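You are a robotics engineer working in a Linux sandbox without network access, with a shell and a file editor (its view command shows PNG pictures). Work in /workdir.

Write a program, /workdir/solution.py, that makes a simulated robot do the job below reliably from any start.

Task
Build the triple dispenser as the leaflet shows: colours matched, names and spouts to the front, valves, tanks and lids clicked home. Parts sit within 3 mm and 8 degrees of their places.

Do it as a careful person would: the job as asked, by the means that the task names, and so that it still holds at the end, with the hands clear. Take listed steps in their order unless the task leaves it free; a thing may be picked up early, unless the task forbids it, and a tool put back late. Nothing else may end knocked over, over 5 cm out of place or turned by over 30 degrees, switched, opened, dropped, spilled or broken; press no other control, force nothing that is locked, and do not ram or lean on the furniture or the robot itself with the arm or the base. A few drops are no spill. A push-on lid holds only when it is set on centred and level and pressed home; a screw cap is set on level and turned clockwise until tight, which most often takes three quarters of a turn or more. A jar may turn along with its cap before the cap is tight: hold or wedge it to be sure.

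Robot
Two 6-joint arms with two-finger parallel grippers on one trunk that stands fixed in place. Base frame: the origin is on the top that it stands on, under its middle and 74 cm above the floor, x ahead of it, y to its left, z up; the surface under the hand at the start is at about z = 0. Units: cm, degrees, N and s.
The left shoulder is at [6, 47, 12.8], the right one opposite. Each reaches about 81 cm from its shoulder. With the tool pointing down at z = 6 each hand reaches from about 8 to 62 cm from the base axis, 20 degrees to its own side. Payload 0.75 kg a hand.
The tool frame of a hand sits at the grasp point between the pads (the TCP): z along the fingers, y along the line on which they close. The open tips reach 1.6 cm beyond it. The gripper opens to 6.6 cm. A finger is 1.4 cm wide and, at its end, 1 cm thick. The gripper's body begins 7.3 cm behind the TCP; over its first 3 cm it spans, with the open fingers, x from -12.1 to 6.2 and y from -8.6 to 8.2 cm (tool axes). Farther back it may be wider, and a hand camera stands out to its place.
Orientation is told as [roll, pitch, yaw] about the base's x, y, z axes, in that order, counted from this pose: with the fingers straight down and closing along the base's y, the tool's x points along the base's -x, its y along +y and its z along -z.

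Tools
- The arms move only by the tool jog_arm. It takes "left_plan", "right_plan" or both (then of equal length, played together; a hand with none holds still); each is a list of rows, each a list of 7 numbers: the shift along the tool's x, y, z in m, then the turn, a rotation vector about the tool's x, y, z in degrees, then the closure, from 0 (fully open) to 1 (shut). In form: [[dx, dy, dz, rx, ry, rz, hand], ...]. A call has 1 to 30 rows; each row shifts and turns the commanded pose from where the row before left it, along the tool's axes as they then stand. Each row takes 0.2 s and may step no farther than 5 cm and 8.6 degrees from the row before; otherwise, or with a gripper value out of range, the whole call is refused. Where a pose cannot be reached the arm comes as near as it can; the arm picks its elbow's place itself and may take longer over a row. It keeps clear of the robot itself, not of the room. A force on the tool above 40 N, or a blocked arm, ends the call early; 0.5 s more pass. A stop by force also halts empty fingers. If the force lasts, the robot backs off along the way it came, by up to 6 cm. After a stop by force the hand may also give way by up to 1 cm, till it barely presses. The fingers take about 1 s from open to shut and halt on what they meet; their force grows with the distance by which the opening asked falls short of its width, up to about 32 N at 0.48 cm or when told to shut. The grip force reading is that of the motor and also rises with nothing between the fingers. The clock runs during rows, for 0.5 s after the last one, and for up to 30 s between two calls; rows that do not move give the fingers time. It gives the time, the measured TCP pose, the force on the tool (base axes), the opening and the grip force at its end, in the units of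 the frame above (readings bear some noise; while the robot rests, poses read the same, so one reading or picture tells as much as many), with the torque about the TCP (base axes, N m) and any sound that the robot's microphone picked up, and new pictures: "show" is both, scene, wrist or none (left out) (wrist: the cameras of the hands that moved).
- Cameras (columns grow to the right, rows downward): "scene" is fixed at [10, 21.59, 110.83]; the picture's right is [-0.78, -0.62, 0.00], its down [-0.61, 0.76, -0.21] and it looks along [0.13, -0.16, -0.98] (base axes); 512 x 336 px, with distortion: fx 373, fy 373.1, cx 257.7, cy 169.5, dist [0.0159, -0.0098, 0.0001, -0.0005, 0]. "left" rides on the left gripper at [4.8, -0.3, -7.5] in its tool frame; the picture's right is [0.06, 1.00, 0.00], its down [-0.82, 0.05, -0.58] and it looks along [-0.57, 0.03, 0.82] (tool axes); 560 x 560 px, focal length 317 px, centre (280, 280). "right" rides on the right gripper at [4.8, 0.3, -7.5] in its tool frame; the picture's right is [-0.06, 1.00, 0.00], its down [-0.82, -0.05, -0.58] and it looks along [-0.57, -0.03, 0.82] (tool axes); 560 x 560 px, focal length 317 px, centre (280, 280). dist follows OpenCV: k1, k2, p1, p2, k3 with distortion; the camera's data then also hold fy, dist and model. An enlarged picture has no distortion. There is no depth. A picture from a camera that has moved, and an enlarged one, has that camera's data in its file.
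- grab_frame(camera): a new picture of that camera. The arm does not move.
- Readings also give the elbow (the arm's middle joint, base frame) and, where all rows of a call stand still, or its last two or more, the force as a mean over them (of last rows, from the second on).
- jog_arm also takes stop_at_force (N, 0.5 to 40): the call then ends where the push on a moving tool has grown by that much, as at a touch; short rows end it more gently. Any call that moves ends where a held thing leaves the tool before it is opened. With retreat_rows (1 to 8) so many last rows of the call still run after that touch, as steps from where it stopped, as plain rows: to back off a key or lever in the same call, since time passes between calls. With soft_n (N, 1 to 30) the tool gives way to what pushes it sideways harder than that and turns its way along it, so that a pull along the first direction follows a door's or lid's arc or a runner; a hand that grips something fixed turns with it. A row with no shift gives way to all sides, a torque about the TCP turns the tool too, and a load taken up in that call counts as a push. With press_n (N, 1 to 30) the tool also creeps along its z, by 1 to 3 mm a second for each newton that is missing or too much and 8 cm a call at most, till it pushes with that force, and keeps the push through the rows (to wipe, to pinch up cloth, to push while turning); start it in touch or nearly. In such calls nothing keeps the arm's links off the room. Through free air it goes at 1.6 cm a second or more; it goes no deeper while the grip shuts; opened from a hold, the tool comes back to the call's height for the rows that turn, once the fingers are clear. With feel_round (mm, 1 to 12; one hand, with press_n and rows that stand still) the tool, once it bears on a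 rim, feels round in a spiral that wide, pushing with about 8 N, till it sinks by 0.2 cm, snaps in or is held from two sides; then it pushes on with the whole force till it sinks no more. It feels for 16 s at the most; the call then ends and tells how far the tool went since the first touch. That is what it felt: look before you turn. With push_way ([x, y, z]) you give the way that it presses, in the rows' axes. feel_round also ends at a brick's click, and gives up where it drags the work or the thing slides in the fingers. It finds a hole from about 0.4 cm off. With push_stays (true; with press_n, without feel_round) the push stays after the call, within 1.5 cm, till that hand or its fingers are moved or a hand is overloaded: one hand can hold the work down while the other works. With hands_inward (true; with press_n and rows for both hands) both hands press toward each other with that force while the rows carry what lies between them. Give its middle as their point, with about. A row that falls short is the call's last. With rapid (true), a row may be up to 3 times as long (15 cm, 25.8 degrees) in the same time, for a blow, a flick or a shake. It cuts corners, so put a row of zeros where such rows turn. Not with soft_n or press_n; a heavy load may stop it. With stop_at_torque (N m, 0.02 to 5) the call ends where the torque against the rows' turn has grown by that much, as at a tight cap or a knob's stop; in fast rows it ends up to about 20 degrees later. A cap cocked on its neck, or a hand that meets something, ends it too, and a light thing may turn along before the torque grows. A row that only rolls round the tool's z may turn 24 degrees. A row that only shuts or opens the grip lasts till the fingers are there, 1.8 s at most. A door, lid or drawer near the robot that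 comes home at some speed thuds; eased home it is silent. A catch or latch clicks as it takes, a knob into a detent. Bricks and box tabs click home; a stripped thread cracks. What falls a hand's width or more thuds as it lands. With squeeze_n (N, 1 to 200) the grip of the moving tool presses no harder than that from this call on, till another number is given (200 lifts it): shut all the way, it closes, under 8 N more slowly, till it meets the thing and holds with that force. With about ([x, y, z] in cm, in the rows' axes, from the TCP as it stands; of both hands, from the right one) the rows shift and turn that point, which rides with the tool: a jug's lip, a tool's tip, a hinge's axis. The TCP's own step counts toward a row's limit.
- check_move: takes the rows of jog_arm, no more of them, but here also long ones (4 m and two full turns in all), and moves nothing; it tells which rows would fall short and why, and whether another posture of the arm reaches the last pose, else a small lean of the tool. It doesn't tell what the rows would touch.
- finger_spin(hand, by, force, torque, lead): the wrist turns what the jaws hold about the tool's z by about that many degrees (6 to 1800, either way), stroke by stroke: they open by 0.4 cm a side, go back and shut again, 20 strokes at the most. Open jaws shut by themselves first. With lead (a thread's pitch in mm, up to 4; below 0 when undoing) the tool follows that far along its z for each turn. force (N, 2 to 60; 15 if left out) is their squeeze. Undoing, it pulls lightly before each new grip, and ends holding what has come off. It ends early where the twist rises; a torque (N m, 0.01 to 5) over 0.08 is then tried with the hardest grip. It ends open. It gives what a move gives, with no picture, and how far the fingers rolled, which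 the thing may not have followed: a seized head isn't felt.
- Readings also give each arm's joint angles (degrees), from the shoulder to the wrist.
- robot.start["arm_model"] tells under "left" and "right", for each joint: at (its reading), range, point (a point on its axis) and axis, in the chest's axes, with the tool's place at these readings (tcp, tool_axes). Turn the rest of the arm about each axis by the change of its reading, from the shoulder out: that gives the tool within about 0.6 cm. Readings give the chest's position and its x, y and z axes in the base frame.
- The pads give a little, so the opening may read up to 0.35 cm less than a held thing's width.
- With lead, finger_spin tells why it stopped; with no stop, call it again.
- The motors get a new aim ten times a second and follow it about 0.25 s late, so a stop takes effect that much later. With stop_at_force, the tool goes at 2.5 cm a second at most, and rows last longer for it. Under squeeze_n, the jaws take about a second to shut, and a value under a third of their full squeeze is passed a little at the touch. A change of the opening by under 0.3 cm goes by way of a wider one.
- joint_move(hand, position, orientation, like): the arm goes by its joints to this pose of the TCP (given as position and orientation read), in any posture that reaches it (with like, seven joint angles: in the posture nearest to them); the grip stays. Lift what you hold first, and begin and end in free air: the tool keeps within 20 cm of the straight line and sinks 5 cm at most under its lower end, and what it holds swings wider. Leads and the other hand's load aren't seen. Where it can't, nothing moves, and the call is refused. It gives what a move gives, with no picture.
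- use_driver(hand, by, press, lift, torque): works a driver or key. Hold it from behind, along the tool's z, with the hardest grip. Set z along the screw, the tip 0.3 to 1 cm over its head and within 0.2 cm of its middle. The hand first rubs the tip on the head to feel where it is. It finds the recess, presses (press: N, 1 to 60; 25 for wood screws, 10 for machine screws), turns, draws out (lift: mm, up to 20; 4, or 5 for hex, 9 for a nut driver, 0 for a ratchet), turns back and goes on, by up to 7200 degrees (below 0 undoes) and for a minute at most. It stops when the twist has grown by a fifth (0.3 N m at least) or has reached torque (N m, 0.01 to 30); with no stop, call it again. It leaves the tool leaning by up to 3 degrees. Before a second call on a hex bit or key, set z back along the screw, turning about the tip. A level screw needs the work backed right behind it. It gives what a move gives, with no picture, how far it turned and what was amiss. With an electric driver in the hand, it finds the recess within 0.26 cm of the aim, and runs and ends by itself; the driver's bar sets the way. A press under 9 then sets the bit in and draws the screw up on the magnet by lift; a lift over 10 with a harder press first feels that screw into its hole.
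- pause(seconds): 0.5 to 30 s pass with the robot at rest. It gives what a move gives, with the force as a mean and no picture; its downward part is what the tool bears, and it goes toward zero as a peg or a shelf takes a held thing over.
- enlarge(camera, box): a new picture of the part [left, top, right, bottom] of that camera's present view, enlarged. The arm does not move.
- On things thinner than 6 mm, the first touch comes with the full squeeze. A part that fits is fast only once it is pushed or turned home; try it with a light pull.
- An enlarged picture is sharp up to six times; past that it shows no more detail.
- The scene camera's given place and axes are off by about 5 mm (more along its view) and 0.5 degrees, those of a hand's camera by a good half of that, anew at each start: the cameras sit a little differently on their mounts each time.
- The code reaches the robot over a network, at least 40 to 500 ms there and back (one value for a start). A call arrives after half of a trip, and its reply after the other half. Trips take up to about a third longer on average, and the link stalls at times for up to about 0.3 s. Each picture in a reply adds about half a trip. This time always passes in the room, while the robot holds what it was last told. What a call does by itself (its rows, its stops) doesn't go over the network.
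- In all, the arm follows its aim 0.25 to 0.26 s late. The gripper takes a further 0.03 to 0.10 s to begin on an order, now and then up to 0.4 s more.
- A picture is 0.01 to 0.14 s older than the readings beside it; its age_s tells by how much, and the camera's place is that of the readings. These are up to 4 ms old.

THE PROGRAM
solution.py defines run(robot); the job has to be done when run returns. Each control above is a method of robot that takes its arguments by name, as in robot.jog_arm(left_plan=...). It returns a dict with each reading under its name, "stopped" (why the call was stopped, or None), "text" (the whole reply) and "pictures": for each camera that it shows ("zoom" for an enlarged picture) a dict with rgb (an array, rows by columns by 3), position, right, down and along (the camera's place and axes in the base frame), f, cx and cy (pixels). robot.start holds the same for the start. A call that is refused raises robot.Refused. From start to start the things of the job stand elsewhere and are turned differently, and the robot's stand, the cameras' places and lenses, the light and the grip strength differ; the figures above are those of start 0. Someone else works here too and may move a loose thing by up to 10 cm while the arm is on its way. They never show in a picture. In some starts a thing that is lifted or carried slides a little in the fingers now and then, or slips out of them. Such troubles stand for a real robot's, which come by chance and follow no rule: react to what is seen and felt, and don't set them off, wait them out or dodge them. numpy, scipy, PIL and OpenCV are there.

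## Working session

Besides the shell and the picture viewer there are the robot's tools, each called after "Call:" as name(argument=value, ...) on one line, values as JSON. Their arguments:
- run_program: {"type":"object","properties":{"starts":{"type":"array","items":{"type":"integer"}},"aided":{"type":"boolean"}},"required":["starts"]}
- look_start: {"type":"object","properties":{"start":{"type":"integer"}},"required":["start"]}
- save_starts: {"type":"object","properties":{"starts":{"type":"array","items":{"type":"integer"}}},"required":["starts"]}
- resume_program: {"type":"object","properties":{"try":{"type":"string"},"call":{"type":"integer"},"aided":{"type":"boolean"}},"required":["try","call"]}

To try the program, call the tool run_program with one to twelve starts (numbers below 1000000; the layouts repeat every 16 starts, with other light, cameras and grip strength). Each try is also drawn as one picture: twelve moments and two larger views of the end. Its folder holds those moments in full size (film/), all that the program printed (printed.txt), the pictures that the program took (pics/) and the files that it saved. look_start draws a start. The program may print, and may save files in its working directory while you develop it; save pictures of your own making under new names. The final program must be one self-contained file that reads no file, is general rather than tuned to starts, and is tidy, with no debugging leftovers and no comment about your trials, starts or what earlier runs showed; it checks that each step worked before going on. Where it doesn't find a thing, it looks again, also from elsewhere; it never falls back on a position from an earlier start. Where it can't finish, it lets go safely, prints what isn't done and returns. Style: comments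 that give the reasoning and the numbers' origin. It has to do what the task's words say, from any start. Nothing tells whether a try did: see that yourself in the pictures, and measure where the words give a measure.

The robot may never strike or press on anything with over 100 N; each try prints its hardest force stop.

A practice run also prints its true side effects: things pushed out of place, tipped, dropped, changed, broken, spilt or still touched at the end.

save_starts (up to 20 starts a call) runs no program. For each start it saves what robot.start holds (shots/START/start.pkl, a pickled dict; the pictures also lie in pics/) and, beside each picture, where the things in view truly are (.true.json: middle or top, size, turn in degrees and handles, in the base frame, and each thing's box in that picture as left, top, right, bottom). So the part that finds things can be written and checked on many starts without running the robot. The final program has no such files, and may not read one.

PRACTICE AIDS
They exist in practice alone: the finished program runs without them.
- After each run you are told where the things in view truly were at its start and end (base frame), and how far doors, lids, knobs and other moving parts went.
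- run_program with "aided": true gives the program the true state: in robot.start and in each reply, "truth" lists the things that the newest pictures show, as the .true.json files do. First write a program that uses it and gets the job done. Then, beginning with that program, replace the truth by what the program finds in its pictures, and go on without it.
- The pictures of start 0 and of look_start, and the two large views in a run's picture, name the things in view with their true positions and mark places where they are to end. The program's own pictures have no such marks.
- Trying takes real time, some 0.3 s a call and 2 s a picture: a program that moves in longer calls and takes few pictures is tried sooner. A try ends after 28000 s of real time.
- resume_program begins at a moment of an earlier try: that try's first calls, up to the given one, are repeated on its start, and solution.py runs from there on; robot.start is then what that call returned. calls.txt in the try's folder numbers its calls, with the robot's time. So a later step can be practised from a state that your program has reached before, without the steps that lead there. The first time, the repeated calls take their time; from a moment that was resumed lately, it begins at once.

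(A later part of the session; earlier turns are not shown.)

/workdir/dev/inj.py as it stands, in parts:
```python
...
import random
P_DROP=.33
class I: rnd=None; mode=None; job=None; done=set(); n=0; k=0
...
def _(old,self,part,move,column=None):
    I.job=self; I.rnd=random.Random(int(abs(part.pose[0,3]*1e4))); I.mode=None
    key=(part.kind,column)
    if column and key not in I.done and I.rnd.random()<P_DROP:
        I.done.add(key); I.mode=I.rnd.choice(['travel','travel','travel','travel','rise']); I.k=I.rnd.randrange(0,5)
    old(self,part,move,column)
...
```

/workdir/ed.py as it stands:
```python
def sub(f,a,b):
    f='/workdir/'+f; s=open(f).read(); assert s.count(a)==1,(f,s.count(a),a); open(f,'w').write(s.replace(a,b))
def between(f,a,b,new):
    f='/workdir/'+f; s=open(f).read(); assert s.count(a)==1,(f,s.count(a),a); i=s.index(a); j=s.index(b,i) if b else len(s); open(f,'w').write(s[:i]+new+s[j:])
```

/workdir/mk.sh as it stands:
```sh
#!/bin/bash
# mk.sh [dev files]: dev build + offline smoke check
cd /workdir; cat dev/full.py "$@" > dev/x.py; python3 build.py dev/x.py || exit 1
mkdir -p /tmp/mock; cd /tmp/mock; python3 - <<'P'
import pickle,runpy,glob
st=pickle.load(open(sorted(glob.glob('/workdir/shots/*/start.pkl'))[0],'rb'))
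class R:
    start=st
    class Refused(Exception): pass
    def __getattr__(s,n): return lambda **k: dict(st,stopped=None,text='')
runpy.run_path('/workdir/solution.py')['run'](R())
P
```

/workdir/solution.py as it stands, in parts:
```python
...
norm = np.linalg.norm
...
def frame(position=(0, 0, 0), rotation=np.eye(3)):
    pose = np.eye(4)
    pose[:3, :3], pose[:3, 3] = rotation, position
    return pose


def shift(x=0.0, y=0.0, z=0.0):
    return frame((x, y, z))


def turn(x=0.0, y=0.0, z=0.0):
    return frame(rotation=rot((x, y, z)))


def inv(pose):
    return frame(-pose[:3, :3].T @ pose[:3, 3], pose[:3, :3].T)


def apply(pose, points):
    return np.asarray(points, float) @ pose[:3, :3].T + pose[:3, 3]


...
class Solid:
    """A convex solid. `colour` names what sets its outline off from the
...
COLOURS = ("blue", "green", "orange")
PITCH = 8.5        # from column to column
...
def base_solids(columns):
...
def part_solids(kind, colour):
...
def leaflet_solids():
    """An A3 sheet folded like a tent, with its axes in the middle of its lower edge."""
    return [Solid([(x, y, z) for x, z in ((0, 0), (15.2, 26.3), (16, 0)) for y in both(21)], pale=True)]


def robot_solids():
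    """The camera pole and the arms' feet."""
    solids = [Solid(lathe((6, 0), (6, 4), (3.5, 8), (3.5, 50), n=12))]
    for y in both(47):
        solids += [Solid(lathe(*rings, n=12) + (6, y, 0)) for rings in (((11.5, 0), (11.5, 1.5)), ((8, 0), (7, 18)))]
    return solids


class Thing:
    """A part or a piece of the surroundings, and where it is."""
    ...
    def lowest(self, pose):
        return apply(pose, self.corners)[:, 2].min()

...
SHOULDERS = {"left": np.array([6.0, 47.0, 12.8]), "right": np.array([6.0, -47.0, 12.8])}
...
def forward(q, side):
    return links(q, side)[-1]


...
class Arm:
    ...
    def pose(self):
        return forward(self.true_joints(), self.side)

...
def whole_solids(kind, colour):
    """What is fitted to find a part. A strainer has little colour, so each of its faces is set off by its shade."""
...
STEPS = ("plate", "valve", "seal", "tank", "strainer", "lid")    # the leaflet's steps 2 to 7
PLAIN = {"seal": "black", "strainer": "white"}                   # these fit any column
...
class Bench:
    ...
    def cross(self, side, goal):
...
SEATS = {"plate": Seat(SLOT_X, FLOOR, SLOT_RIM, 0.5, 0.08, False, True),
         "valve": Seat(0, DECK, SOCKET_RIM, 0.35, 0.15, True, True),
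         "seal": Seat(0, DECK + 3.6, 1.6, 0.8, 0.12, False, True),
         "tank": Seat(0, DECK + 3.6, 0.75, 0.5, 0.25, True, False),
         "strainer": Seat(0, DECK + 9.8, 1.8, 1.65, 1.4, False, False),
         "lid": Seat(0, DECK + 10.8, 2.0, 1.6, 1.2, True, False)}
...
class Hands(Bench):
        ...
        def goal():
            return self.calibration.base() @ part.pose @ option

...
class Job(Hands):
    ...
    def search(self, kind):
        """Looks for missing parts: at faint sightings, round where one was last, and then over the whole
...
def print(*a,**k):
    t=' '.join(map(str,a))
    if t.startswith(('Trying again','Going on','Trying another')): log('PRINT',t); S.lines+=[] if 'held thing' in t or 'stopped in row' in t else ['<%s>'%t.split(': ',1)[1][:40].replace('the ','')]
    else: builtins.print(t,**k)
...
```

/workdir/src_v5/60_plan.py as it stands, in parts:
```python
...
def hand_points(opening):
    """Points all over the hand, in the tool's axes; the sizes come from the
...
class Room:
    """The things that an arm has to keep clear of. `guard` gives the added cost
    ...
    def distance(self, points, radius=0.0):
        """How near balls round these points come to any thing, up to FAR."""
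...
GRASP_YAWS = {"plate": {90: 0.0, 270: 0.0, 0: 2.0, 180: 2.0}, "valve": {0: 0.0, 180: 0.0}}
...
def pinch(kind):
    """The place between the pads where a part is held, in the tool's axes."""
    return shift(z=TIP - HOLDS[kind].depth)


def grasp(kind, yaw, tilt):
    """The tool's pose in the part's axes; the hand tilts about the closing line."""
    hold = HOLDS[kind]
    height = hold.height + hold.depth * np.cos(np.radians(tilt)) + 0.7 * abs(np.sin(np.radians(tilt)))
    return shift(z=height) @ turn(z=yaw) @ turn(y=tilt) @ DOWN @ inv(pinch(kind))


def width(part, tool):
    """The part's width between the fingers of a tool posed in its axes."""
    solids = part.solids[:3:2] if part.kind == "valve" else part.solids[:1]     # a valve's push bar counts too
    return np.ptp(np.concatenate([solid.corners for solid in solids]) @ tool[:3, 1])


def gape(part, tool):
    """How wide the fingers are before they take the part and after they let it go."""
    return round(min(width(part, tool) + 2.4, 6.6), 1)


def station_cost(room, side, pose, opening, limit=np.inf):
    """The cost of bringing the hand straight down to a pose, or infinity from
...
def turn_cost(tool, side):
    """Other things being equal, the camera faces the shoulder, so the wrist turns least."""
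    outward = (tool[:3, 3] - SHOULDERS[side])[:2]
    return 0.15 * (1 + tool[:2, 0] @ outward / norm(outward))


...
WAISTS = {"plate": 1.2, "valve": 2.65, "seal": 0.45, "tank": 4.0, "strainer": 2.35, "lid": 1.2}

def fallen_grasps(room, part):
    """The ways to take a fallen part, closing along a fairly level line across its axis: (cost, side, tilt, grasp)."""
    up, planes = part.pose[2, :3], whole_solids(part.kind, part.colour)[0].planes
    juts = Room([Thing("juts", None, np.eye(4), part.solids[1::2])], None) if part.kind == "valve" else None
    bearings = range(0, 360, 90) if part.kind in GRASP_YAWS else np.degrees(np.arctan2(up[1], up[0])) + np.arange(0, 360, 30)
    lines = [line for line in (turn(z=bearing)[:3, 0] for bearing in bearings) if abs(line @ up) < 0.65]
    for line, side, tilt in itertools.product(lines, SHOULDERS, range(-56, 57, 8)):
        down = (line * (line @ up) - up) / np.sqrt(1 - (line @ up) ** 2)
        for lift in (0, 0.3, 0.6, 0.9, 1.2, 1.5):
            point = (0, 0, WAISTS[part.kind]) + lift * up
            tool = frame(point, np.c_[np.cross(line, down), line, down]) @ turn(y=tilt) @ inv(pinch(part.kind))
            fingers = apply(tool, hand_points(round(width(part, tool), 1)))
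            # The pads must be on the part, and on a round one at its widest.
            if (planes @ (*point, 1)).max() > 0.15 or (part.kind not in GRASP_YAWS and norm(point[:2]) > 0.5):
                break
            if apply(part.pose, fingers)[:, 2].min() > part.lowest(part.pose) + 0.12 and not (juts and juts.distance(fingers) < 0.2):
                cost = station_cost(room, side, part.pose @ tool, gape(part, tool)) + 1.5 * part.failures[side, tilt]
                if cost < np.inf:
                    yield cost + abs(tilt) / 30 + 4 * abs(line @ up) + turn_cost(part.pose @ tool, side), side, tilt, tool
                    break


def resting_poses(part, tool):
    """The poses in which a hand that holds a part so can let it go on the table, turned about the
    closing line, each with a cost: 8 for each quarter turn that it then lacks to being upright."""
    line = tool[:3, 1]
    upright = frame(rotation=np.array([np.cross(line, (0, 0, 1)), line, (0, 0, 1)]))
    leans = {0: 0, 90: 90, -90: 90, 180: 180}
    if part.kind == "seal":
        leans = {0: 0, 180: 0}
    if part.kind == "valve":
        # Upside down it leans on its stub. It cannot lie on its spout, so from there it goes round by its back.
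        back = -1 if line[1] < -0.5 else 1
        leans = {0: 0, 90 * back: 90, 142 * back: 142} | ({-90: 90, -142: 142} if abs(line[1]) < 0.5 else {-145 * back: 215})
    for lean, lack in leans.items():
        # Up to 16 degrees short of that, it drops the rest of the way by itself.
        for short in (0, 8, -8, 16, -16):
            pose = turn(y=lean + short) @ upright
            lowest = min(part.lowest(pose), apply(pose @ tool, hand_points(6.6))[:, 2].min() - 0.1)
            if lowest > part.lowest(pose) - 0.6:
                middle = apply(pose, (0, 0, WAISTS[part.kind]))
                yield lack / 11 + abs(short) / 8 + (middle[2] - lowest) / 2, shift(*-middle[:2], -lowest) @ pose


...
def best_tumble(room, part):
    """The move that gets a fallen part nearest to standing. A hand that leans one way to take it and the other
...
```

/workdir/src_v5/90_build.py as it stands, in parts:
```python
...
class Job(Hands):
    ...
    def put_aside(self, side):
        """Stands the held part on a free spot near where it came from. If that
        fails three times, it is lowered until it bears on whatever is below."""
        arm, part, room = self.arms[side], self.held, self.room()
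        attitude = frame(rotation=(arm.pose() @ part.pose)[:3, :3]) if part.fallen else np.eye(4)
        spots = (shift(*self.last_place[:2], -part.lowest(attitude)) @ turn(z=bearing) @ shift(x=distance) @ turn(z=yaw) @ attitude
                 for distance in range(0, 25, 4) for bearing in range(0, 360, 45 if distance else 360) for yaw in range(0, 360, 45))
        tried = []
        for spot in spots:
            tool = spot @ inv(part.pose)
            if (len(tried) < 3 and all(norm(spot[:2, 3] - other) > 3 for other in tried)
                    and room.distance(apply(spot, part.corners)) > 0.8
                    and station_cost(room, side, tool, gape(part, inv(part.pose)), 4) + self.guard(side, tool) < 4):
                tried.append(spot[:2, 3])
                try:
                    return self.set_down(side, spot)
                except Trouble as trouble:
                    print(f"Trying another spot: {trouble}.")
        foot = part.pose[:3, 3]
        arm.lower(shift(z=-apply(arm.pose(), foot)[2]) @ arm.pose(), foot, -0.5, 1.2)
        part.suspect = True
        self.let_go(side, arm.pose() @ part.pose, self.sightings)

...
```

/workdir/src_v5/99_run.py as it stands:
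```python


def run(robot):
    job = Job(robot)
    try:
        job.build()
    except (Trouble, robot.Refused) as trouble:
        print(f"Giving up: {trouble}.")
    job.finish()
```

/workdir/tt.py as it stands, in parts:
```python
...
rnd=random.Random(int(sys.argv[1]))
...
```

```bash
cd /workdir && cat > an7.py <<'EOF'
import glob,re,numpy as np
exec(open('/workdir/solution.py').read().split('# ---- development')[0])
np.set_printoptions(precision=2,suppress=True,linewidth=200)
R=[]
def vec(s): return np.array(list(map(float,re.findall(r'-?\d+\.\d+',s))))
for f in sorted(glob.glob('runs/04[1-9]*/detail.txt')+glob.glob('runs/05*/detail.txt')):
    t=open(f).read()
    for m in re.finditer(r' = press_top (\w+) (tank|lid) c\d+\n(.*?)(?=\n = |\nSECURED|\n==)',t,re.S):
        b=m[3]; o=re.search(r'over (\w+) (-?\d+) \[(.*?)\]',b)
        if not o or 'snap' not in b or '  tap' not in b: continue
        tap=b.split('  tap')[1]; pre=re.findall(r'c\d+ \[(.*?)\] F',tap); n=tap.split('HEARD')[0].count('push')
        push=re.findall(r'push c\d+ \[(.*?)\]',tap)
        if not pre or not push: continue
        q=vec(o[3]); T=forward(q,o[1]); rad=(T[:3,3]-SHOULDERS[o[1]])*(1,1,0); r=norm(rad); rad/=r; tan=np.cross((0,0,1),rad)
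        e=vec(pre[-1]); e2=vec(push[-1])
        R.append(dict(pop='pop' in tap,lid=m[2]=='lid',left=o[1]=='left',tilt=abs(int(o[2])),r=r,n=n,er=e[:3]@rad,et=e[:3]@tan,ea=norm(e[:2]),z=e[2],roll=abs(e[3:]@T[:3,0]),line=abs(T[:3,1]@rad),dr=(e2-e)[:3]@rad,dt=abs((e2-e)[:3]@tan),q5=q[4],q3=q[2],q4=abs(q[3])))
print(len(R),np.mean([r['pop'] for r in R]))
for lid in (0,1):
    S=[r for r in R if r['lid']==lid]; y=np.array([r['pop'] for r in S],float); print('lid' if lid else 'tank',len(S),'%.2f'%y.mean())
    for k in R[0]:
        if k in('pop','lid'): continue
        x=np.array([r[k] for r in S],float); o=np.argsort(x,kind='stable'); 
        print('  %-5s corr %5.2f'%(k,np.corrcoef(x,y)[0,1]),' '.join('%6.2f:%.2f'%(x[c].mean(),y[c].mean()) for c in np.array_split(o,4)))
EOF
python3 an7.py
```

```text
170 0.23529411764705882
tank 90 0.24
  left  corr   nan   1.00:0.26   1.00:0.17   1.00:0.27   1.00:0.27
  tilt  corr  0.07   0.00:0.17   0.00:0.26   2.55:0.27  17.45:0.27
  r     corr  0.06  39.53:0.30  44.96:0.13  49.43:0.23  56.21:0.32
  n     corr  0.07   0.00:0.17   0.00:0.26   0.50:0.23   1.68:0.32
  er    corr -0.05  -0.24:0.22  -0.11:0.22  -0.06:0.23   0.00:0.32
  et    corr  0.11  -0.07:0.17  -0.01:0.26   0.04:0.14   0.10:0.41
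  ea    corr  0.12   0.05:0.26   0.10:0.17   0.15:0.27   0.26:0.27
  z     corr -0.10   0.22:0.30   0.37:0.26   0.45:0.23   0.51:0.18
  roll  corr  0.10   0.05:0.17   0.16:0.17   0.26:0.27   0.54:0.36
  line  corr  0.07   0.01:0.22   0.06:0.30   0.10:0.14   0.15:0.32
  dr    corr -0.06  -0.21:0.26  -0.12:0.26  -0.08:0.23  -0.00:0.23
  dt    corr -0.04   0.01:0.30   0.02:0.26   0.05:0.18   0.10:0.23
  q5    corr  0.01  78.20:0.26  84.72:0.30  89.86:0.23  95.24:0.18
  q3    corr -0.08  52.90:0.35  59.17:0.22  73.00:0.18  87.48:0.23
  q4    corr  0.05   0.31:0.26   1.12:0.22   2.09:0.23   3.54:0.27
lid 80 0.23
  left  corr -0.11   0.00:0.30   0.60:0.15   1.00:0.25   1.00:0.20
  tilt  corr  0.12   0.00:0.15   0.00:0.15   4.00:0.30  24.00:0.30
  r     corr  0.11  39.85:0.20  45.38:0.10  50.39:0.30  57.67:0.30
  n     corr  0.19   0.00:0.10   0.00:0.20   0.90:0.30   2.15:0.30
  er    corr  0.02  -0.26:0.25  -0.09:0.15  -0.04:0.35   0.03:0.15
  et    corr -0.10  -0.11:0.40  -0.05:0.15  -0.00:0.10   0.07:0.25
  ea    corr -0.03   0.04:0.15   0.08:0.35   0.13:0.25   0.28:0.15
  z     corr  0.15   0.22:0.20   0.39:0.05   0.47:0.25   0.53:0.40
  roll  corr -0.01   0.07:0.20   0.19:0.20   0.29:0.30   0.61:0.20
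  line  corr -0.10   0.02:0.20   0.05:0.30   0.10:0.25   0.16:0.15
  dr    corr -0.04  -0.26:0.35  -0.17:0.15  -0.13:0.15  -0.06:0.25
  dt    corr -0.06   0.01:0.15   0.02:0.40   0.06:0.15   0.13:0.20
  q5    corr -0.12  71.13:0.35  86.95:0.15  93.28:0.20  99.29:0.20
  q3    corr -0.06  51.88:0.15  56.35:0.40  66.33:0.20  83.22:0.15
  q4    corr  0.04   0.47:0.25   1.11:0.25   2.12:0.20   3.55:0.20
numpy/lib/_function_base_impl.py:3065: RuntimeWarning: invalid value encountered in divide
  c /= stddev[:, None]
numpy/lib/_function_base_impl.py:3066: RuntimeWarning: invalid value encountered in divide
  c /= stddev[None, :]
```

```bash
cd /workdir && grep -l UNHEARD runs/0[345]*/detail.txt; cat runs/04[1-9]*/detail.txt runs/05*/detail.txt | grep HEARD | grep -v UNHEARD | sed 's/ c[0-9]*$//' | sort | uniq -c | sort -rn | head; ls runs | grep 122; grep -E "^(DONE|SECURED|TROUBLE|PRINT| = )|HEARD" runs/038_start122/detail.txt | sed -n '4,34p' | cut -c1-110
```

```text
runs/049_start142/detail.txt
    293    HEARD snap
     45    HEARD thud
     40    HEARD snap, pop
     23    HEARD pop
      1    HEARD snap, snap
038_start122
   HEARD snap c174
DONE b.val l0 snap
DONE g.val l0 wedge1
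 = press_below green valve c218
 = press_below green valve c234
 = press_below blue valve c251
 = press_below green valve c270
 = press_below blue valve c287
 = press_below green valve c306
SECURED g.val l0 wedge1 | PINCHv PINCHv PINCHv PINCHv PINCHv PINCHv OWED
   HEARD snap c345
DONE o.val r-40 sought snap
DONE sea r-24 
DONE sea l-8 x2 
DONE sea l0 
DONE str r-16 relay 
DONE b.tan l0 
 = press_below green valve c506
 = press_top blue tank c523
   HEARD snap c536
SECURED b.tan l0 | PINCHv TOPt snap . OWED
DONE g.tan l-16 
 = press_below green valve c564
   HEARD pop c574
   HEARD snap c575
 = press_top green tank c577
   HEARD snap, pop c588
 = press_below green valve c589
   HEARD snap c600
SECURED g.tan l-16 | PINCHv pop snap TOPt snap, pop . PINCHv snap OWED
DONE o.tan l-32 x2 
```

```bash
cd /workdir && awk '/^== green valve/{f=1} f' runs/038_start122/detail.txt | sed -n '1,400p' | awk '/press_below/{exit} 1' | tail -22 | cut -c1-170; grep -B22 -m1 UNHEARD runs/049_start142/detail.txt | grep -E "^(DONE|SECURED|TROUBLE|PRINT| = |==)|HEARD|INJ" | cut -c1-150;  grep -E "^(DONE|SECURED|TROUBLE|PRINT| = p)|HEARD|INJ" runs/049_start142/detail.txt | grep -B12 -m1 UNHEARD | cut -c1-120; sed -n 195,222p runs/038_start122/calls.txt | cut -c1-200
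```

```text
    c203 [ 0.04 -0.05  0.62 -0.45 -0.68  0.01] F [ 1.60 -2.80  0.40] step [-0.00  0.05  0.11 -0.01 -0.12]
    c204 [ 0.06 -0.10  0.48 -0.54 -0.79  0.03] F [ 3.80 -6.10  1.40] step [-0.00  0.06  0.10 -0.01 -0.04]
  lower [0.15 0.40] from [ 0.06 -0.10  0.48 -0.54 -0.79  0.03] drag 1.4
    c205 [ 0.07 -0.12  0.40 -0.65 -0.79  0.04] F [ 3.00 -4.50  1.90] step [-0.00  0.10  0.45  0.00 -0.55]
    c206 [ 0.09 -0.11  0.37 -0.66 -0.80 -0.15] F [ 3.20 -3.70  7.00] step [ 0.00  0.08  0.34  0.00 -0.42]
    c207 [ 0.10 -0.09  0.36 -0.66 -0.80 -0.15] F [ 1.60 -1.00  3.10] step [-0.00 -0.07 -0.30 -0.00  0.37]
  blocked
  press 12
    c208 [ 0.09 -0.09  0.34 -0.66 -0.80 -0.14] F [ 3.20 -3.50  6.00] step [-0.00  0.20  0.18 -0.00 -0.08]
    c209 [ 0.08  0.02  0.07 -0.46 -0.71 -0.11] F [ 2.40 -3.50  2.60] step [-0.00  0.20  0.18 -0.00 -0.08]
  pressed True
  lower [0.15 0.40] from [ 0.08  0.02  0.07 -0.46 -0.71 -0.11] drag 1.4
  press 14
    c210 [ 0.08  0.02  0.03 -0.46 -0.72 -0.10] F [ 2.40 -3.40  3.10] step [-0.00  0.20  0.18 -0.01 -0.08]
    c211 [ 0.06  0.01  0.01 -0.46 -0.72 -0.10] F [0.20 0.40 2.70] step [-0.00  0.20  0.18 -0.01 -0.08]
    c212 [ 0.12  0.02 -0.06 -0.56 -0.82 -0.09] F [ 5.80 -8.40 12.90] step [-0.00  0.20  0.18 -0.01 -0.08]
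    c213 [ 0.18  0.01 -0.09 -0.56 -1.02 -0.07] F [ 6.60 -9.00 13.20] step [-0.00  0.20  0.18 -0.01 -0.08]
    c214 [ 0.19  0.00 -0.09 -0.66 -1.03 -0.07] F [ 5.00 -6.30 12.80] step [-0.00  0.20  0.18 -0.01 -0.08]
    c215 [ 0.19  0.00 -0.09 -0.66 -1.02  0.03] F [ 2.70 -3.60 11.80] step [-0.00  0.20  0.18 -0.01 -0.08]
    c216 [ 0.19 -0.00 -0.10 -0.76 -1.03  0.03] F [  6.40 -10.10  17.70] step [-0.00  0.20  0.18 -0.01 -0.08]
  pressed False
DONE g.val l0 wedge1
 = press_below orange valve c192
SECURED o.val l0 DROP:travel seat=inf | PINCHv UNHEARD
TROUBLE the green plate is not where it was []
PRINT Trying again: the green plate is not where it was.
DONE g.pla r16 sought wedge0
DONE b.pla r-40 x4 sought sought
DONE o.pla l-8 
   INJECT travel 13 17 [36.77  1.50  8.90] c185
DONE o.val l0 DROP:travel
 = press_below orange valve c192
SECURED o.val l0 DROP:travel seat=inf | PINCHv UNHEARD
195 321.2 s jog_arm
196 321.4 s enlarge
197 323.8 s jog_arm
198 325.1 s jog_arm
199 326.4 s jog_arm
200 327.7 s jog_arm
201 329.0 s jog_arm
202 330.4 s jog_arm
203 331.6 s jog_arm
204 333.0 s jog_arm
205 334.3 s jog_arm
206 335.6 s jog_arm
207 336.9 s jog_arm
208 338.2 s jog_arm
209 339.5 s jog_arm
210 340.8 s jog_arm
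211 342.1 s jog_arm
212 343.4 s jog_arm
213 344.7 s jog_arm
214 346.0 s jog_arm
215 347.3 s jog_arm
216 348.6 s jog_arm
217 350.1 s jog_arm
218 351.6 s jog_arm
219 354.3 s jog_arm
220 354.5 s grab_frame
221 356.7 s jog_arm
222 356.9 s grab_frame
```

```bash
cd /workdir && cat build.py; cat src/10_geom.py; python3 build.py; awk 'length>130' solution.py | wc -l; awk 'length>140' solution.py | wc -l;  python3 -m pyflakes solution.py 2>&1 | head; python3 - <<'EOF'
import re,ast,collections
s=open('/workdir/solution.py').read(); t=ast.parse(s)
names=collections.Counter(re.findall(r'[A-Za-z_]\w*',re.sub(r'#.*','',s)))
for n in ast.walk(t):
    if isinstance(n,(ast.FunctionDef,ast.ClassDef)) and names[n.name]<2: print('unused def',n.name)
    if isinstance(n,ast.Attribute) and isinstance(n.ctx,ast.Store) and names[n.attr]<2: print('unused attr',n.attr)
    if isinstance(n,ast.Name) and isinstance(n.ctx,ast.Store) and names[n.id]<2: print('unused name',n.id)
    if isinstance(n,ast.alias) and names[n.asname or n.name]<2: print('unused import',n.name)
print(len(s.split('\n')))
EOF
```

```text
import glob,sys
# usage: build.py [dev script] : src/*.py (without 9x files when a dev script is given) -> solution.py
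files=sorted(glob.glob('/workdir/src/*.py'))
if len(sys.argv)>1: files=[f for f in files if not f.split('/')[-1].startswith('99')]+sys.argv[1:]
open('/workdir/solution.py','w').write(''.join(open(f).read() for f in files))
compile(open('/workdir/solution.py').read(),'solution.py','exec')
import collections
import functools
import itertools
import re

import cv2
import numpy as np
from scipy.linalg import block_diag
from scipy.ndimage import binary_fill_holes, gaussian_filter
from scipy.optimize import lsq_linear
from scipy.spatial import ConvexHull
from scipy.spatial.transform import Rotation

# ---------------------------------------------------------------------------
# Geometry. Lengths are in cm, angles in degrees, poses are 4 x 4 matrices.
# A twist is a small change of pose: three shifts and a rotation vector.
# ---------------------------------------------------------------------------

norm = np.linalg.norm


def rot(vector):
    return cv2.Rodrigues(np.radians(np.asarray(vector, float)))[0]


def rotvec(pose):
    return Rotation.from_matrix(pose[:3, :3]).as_rotvec(degrees=True)


def frame(position=(0, 0, 0), rotation=np.eye(3)):
    pose = np.eye(4)
    pose[:3, :3], pose[:3, 3] = rotation, position
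    return pose


def shift(x=0.0, y=0.0, z=0.0):
    return frame((x, y, z))


def turn(x=0.0, y=0.0, z=0.0):
    return frame(rotation=rot((x, y, z)))


def inv(pose):
    return frame(-pose[:3, :3].T @ pose[:3, 3], pose[:3, :3].T)


def apply(pose, points):
    return np.asarray(points, float) @ pose[:3, :3].T + pose[:3, 3]


def twist(x):
    return frame(x[:3], rot(x[3:]))


def untwist(pose):
    return np.r_[pose[:3, 3], rotvec(pose)]


def adjoint(pose):
    """Carries a twist given in the axes of `pose` into the axes of its parent."""
    R, p = pose[:3, :3], pose[:3, 3]
    return np.block([[R, np.radians(np.cross(p, R.T).T)], [np.zeros((3, 3)), R]])


def spread(*sigmas):
    return np.diag(np.square(sigmas, dtype=float))


def heading(pose):
    return np.degrees(np.arctan2(pose[1, 0], pose[0, 0]))


def angle_between(a, b):
    return np.degrees(np.arctan2(norm(np.cross(a, b)), np.dot(a, b)))


def swing(a, b):
    """The smallest rotation that takes the direction a to the direction b."""
    axis = np.cross(a, b)
    return rot(axis / (norm(axis) + 1e-12) * angle_between(a, b))
16
1
python3.13: No module named pyflakes
unused def run
unused def __str__
2560
```

```bash
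cd /workdir && grep -B7 -m1 "TROUBLE the left arm ended" runs/051_start156/detail.txt | cut -c1-260; for s in 159 163; do grep -B4 -A3 "TROUBLE there is no room" runs/051_start$s/detail.txt | grep -E "^==|TROUB" | cut -c1-150; done; for s in 161 166 167; do grep -E -B5 "^TROUBLE.*(held|slip)" runs/051_start$s/detail.txt | cut -c1-150; done
```

```text
      fit 63 table c217 86 1.00 [ 0.13  0.01 -0.19  0.04  0.06 -0.03] [0.03 0.03 0.05]
      fit 64 table c221 116 0.97 [ 0.10  0.03 -0.11  0.03  0.26  0.12] [0.02 0.02 0.02]
  approach (0.6,) from [-0.04 -0.07  3.99 -0.28 -0.32 -0.11]
    c222 [-0.01 -0.02  3.19 -0.07 -0.04 -0.07] F [-0.40 -0.20  3.10] step [ 0.15  1.38  0.92  0.19 -2.09]
    c223 [ 0.01 -0.02  2.25  0.08  0.04 -0.01] F [0.30 0.40 2.90] step [-0.00  1.34  1.00  0.06 -2.31]
    c224 [-0.04  0.01  1.44  0.11  0.03  0.04] F [ 0.10 -0.00  3.50] step [-0.00  1.31  0.97  0.04 -2.32]
   TEXT c225 None ["out of reach, approached as far as the arm can: row 1 (row 1: the arm would meet the robot's body; short by 0.6 cm and 0.0 degrees)"]
TROUBLE the left arm ended early: out of reach, approached as far as the arm can: row 1 (row 1: the arm would meet the robot's body; short by 0.6 cm and 0.0 degrees) []
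== green valve [14.33 32.30] left tilt -16 cost 1.8 -> green t412 c248 [-45.56  24.47  90.32 -11.74  76.76 137.90]
TROUBLE there is no room for the hand at the green valve []
== green valve [14.29 32.25] left tilt 24 cost 5.1 -> green t423 c280 [-43.20  28.57  85.36 -16.38  84.18 -39.32]
== blue valve [21.17 38.40] left tilt 0 cost 0.1 -> blue t386 c204 [-42.78  19.05  97.92   0.00  63.03 -42.45]
TROUBLE there is no room for the hand at the blue valve []
== seal [37.46 26.16] left tilt 0 cost 1.9 -> green t620 c381 [-50.26  28.36  77.26   0.00  74.38   9.86]
TROUBLE there is no room for the hand at the seal []
== seal [37.49 26.69] left tilt -8 cost 1.5 -> green t629 c384 [-49.63  22.92  86.42  -1.63  62.80  11.14]
    c371 [-0.34  0.31  1.15  0.58  0.44 -0.03] F [ 1.40 -0.70  2.20] step [-0.00  0.75  1.21 -0.08 -1.39]
    c372 [-0.38  0.24  0.25  0.39  0.49  0.08] F [ 1.00 -0.40  2.40] step [-0.00  0.74  0.87 -0.39 -1.44]
  lower [0.05 0.60 0.60] from [-0.38  0.24  0.25  0.39  0.49  0.08] drag 2.9
    c373 [-0.25  0.08 -0.08  0.04  0.38  0.08] F [-0.60 -0.00  1.50] step [ 0.00  0.28  0.07 -0.16 -0.94]
   TEXT c375 stopped in row 4 (left hand): the held thing left the tool; the commanded pose is now the measured one []
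TROUBLE the left arm ended early: stopped in row 4 (left hand): the held thing left the tool; the commanded pose is now the measured one []
    c402 [-0.09 -0.02  0.03 -0.20  0.03 -0.12] F [ 0.70 -0.10  1.70] step [-0.00  0.61  0.39 -0.04 -1.00]
      fit 112 held c405 144 0.99 [ 0.01 -0.02  0.00 -0.01 -0.26  0.01] [0.01 0.01 0.01]
      held moved [ 0.02 -0.02 -0.00 -0.08 -0.25  0.00] w 4.64 True
   HEARD thud c406
   TEXT c406 stopped in row 9 (left hand): the held thing left the tool; the commanded pose is now the measured one []
TROUBLE the left arm ended early: stopped in row 9 (left hand): the held thing left the tool; the commanded pose is now the measured one ['thud']
  lower [0.05 0.60 0.60] from [ 0.01 -0.02  0.65  0.24  0.04 -0.07] drag 2.5
    c370 [ 0.03 -0.03  0.00  0.23  0.04  0.01] F [1.20 0.70 2.70] step [ 0.00  0.63  0.56  0.05 -1.16]
      fit 101 held c373 132 1.00 [ 0.05 -0.05  0.02 -0.41 -0.39 -0.03] [0.01 0.01 0.01]
      held moved [-0.01 -0.00 -0.02  0.52 -0.23  0.03] w 4.74 True
   TEXT c374 stopped in row 1 (left hand): the held thing left the tool; the commanded pose is now the measured one []
TROUBLE the left arm ended early: stopped in row 1 (left hand): the held thing left the tool; the commanded pose is now the measured one []
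```

```bash
cd /workdir && cat > e.py <<'EOF'
from ed import *
between('src/60_plan.py','def fallen_grasps(room, part):','def resting_poses','''def fallen_grasps(room, part):
    """The ways to take a fallen part, as (cost, side, tilt, grasp). The fingers close along a
    fairly level line across its axis or, on a plate or a lid, from its top to its underside."""
    up, planes = part.pose[2, :3], whole_solids(part.kind, part.colour)[0].planes
    juts = Room([Thing("juts", None, np.eye(4), part.solids[1::2])], None) if part.kind == "valve" else None
    bearings = range(0, 360, 90) if part.kind in GRASP_YAWS else np.degrees(np.arctan2(up[1], up[0])) + np.arange(0, 360, 30)
    lines = [turn(z=bearing)[:3, 0] for bearing in bearings] + [np.array([0, 0, z]) for z in (-1, 1) if part.kind in ("plate", "lid")]
    for line, side, tilt in itertools.product((line for line in lines if abs(line @ up) < 0.65), SHOULDERS, range(-56, 57, 8)):
        down = (line * (line @ up) - up) / np.sqrt(1 - (line @ up) ** 2)
        for lift in np.arange(0, 2, 0.3):
            point = (0, 0, WAISTS[part.kind]) + lift * up
            tool = frame(point, np.c_[np.cross(line, down), line, down]) @ turn(y=tilt) @ inv(pinch(part.kind))
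            fingers = apply(tool, hand_points(round(width(part, tool), 1)))
            # The pads must be on the part, and across a round one at its widest.
            if (planes @ (*point, 1)).max() > 0.15 or (part.kind not in GRASP_YAWS and not line[2] and norm(point[:2]) > 0.5):
                break
            if apply(part.pose, fingers)[:, 2].min() > part.lowest(part.pose) + 0.12 and not (juts and juts.distance(fingers) < 0.2):
                cost = station_cost(room, side, part.pose @ tool, gape(part, tool)) + 1.5 * part.failures[side, tilt]
                if cost < np.inf:
                    yield cost + abs(tilt) / 30 + 4 * abs(line @ up) + turn_cost(part.pose @ tool, side), side, tilt, tool
                    break


''')
sub('src/60_plan.py','''    line = tool[:3, 1]
    upright = frame(rotation=np.array([np.cross(line, (0, 0, 1)), line, (0, 0, 1)]))
    leans = {0: 0, 90: 90, -90: 90, 180: 180}
    if part.kind == "seal":
        leans = {0: 0, 180: 0}
    if part.kind == "valve":
''','''    line, top, leans = tool[:3, 1], (0, 0, 1), {0: 0, 90: 90, -90: 90, 180: 180}
    if abs(line[2]) > 0.5:
        # Held from top to underside, it can only be laid down where there is more room.
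        top, leans = (1, 0, 0) if part.kind == "plate" else -tool[:3, 2], {0: 150, 180: 150}
    elif part.kind == "seal":
        leans = {0: 0, 180: 0}
    elif part.kind == "valve":
''')
sub('src/60_plan.py','pose = turn(y=lean + short) @ upright','pose = turn(y=lean + short) @ frame(rotation=np.array([np.cross(line, top), line, top]))')
sub('src/90_build.py','''            except Trouble as trouble:
                print(f"The {side} hand stays''','''            except Exception as trouble:
                print(f"The {side} hand stays''')
sub('src/99_run.py','''    except (Trouble, robot.Refused) as trouble:
''','''    except Exception as trouble:
        # Whatever has gone wrong, the hands still have to let go safely.
''')
sub('dev/inj.py',"I.rnd.random()<P_DROP:","I.rnd.random()<P_DROP*dict(tank=5,valve=2).get(part.kind,1):")
sub('dev/inj.py',"P_DROP=.33","P_DROP=.09")
sub('dev/inj.py',"['travel','travel','travel','travel','rise']","['travel']")
EOF
python3 e.py && ./mk.sh dev/inj.py && cat > t.py <<'EOF'
exec(open('/workdir/solution.py').read())
cols=dict(zip(COLOURS,(PITCH,0,-PITCH))); B=shift(36.5,10)
def scene(kinds):
    solids=base_solids(cols)+[Solid(apply(shift(SEATS[k].x,y,SEATS[k].z),s.corners),s.colour) for k in kinds for c,y in cols.items() for s in part_solids(k,PLAIN.get(k,c))]
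    return Room([Thing("robot",None,np.eye(4),robot_solids()),Thing('d',None,B,solids),Thing('l',None,shift(58,12,0),leaflet_solids())],lambda s,p:0.)
for kind,kinds,mid,rs in (('lid',STEPS[:5],(30.9,8.7,3.9),[(y,98) for y in (0,45,90,135,225)]),('plate',(),(31.2,8.7,2.2),[(y,90) for y in (0,45,90)])):
    room=scene(kinds)
    for yaw,t in rs:
        part=Thing(kind,'blue',shift(*mid)@turn(z=yaw)@turn(y=t)@shift(z=-1.2)); part.fallen=True; t0=time.time()
        m=best_tumble(room,part); print(kind,yaw,m.side,'%.1f'%m.cost,m.tilt,m.side and (m.grasp[:3,1],m.goal[2,:3],m.goal[:3,3]),'%.0fs'%(time.time()-t0))
EOF
python3 t.py; python3 tt.py 1 lid plate
```

```text
CRASH KeyError('zoom')

owed 0 cpu 14
lid 0 left 10.5 -24 (array([0.00, 1.00, 0.00]), array([-1.00,  0.00,  0.00]), array([11.96, 11.10,  2.70])) 6s
lid 45 left 13.4 -48 (array([0.00, 1.00, 0.00]), array([-1.00,  0.00,  0.00]), array([13.60,  7.04,  2.70])) 4s
lid 90 left 17.3 -8 (array([0.00, 0.00, 1.00]), array([-0.99,  0.14,  0.00]), array([11.80, 10.50,  2.70])) 3s
lid 135 left 18.7 48 (array([ 0.00,  0.00, -1.00]), array([-0.67,  0.74,  0.00]), array([14.20, 10.50,  2.70])) 3s
lid 225 left 5.2 48 (array([0.00, 1.00, 0.00]), array([-0.00,  0.00,  1.00]), array([13.00,  6.00, -0.00])) 4s
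plate 0 left 3.1 40 (array([0.00, 1.00, 0.00]), array([-0.00, -0.00,  1.00]), array([13.00,  6.00,  0.00])) 1s
plate 45 None inf None None 1s
plate 90 left 14.1 0 (array([0.00, 0.00, 1.00]), array([-1.00, -0.00,  0.00]), array([11.80, 10.50,  0.70])) 1s
plate (0, 90, 0) [30.00 -9.00] r c3.0 hand 32>50 part>8(x-0.1) 2s
plate (0, -90, 0) [27.00 35.00] l c2.9 hand 32>50 part>8(x0.1) 2s
plate (90, 0, 0) [40.00 36.00] l c2.6 hand 56>34 part>0(x0.0) 2s
plate (0, 180, 0) [ 31.00 -21.00] r c11.0 hand 32>58 part>90(x0.0) | l c9.6 hand 0>0 part>90(x0.0) | l c2.7 hand 40>50 part>0(x0.0) 8s
lid (0, 90, 0) [16.00  7.00] l c2.7 hand 40>50 part>0(x-0.0) 4s
lid (0, 180, 0) [19.00  9.00] l c11.5 hand 32>58 part>90(x0.9) | l c5.9 hand 38>50 part>16(x0.1) 9s
```

```bash
cd /workdir && sed -i 's/CAP=55/CAP=62/' dev/full.py && ./mk.sh dev/inj.py
```

```text
CRASH KeyError('zoom')

owed 0 cpu 12
```

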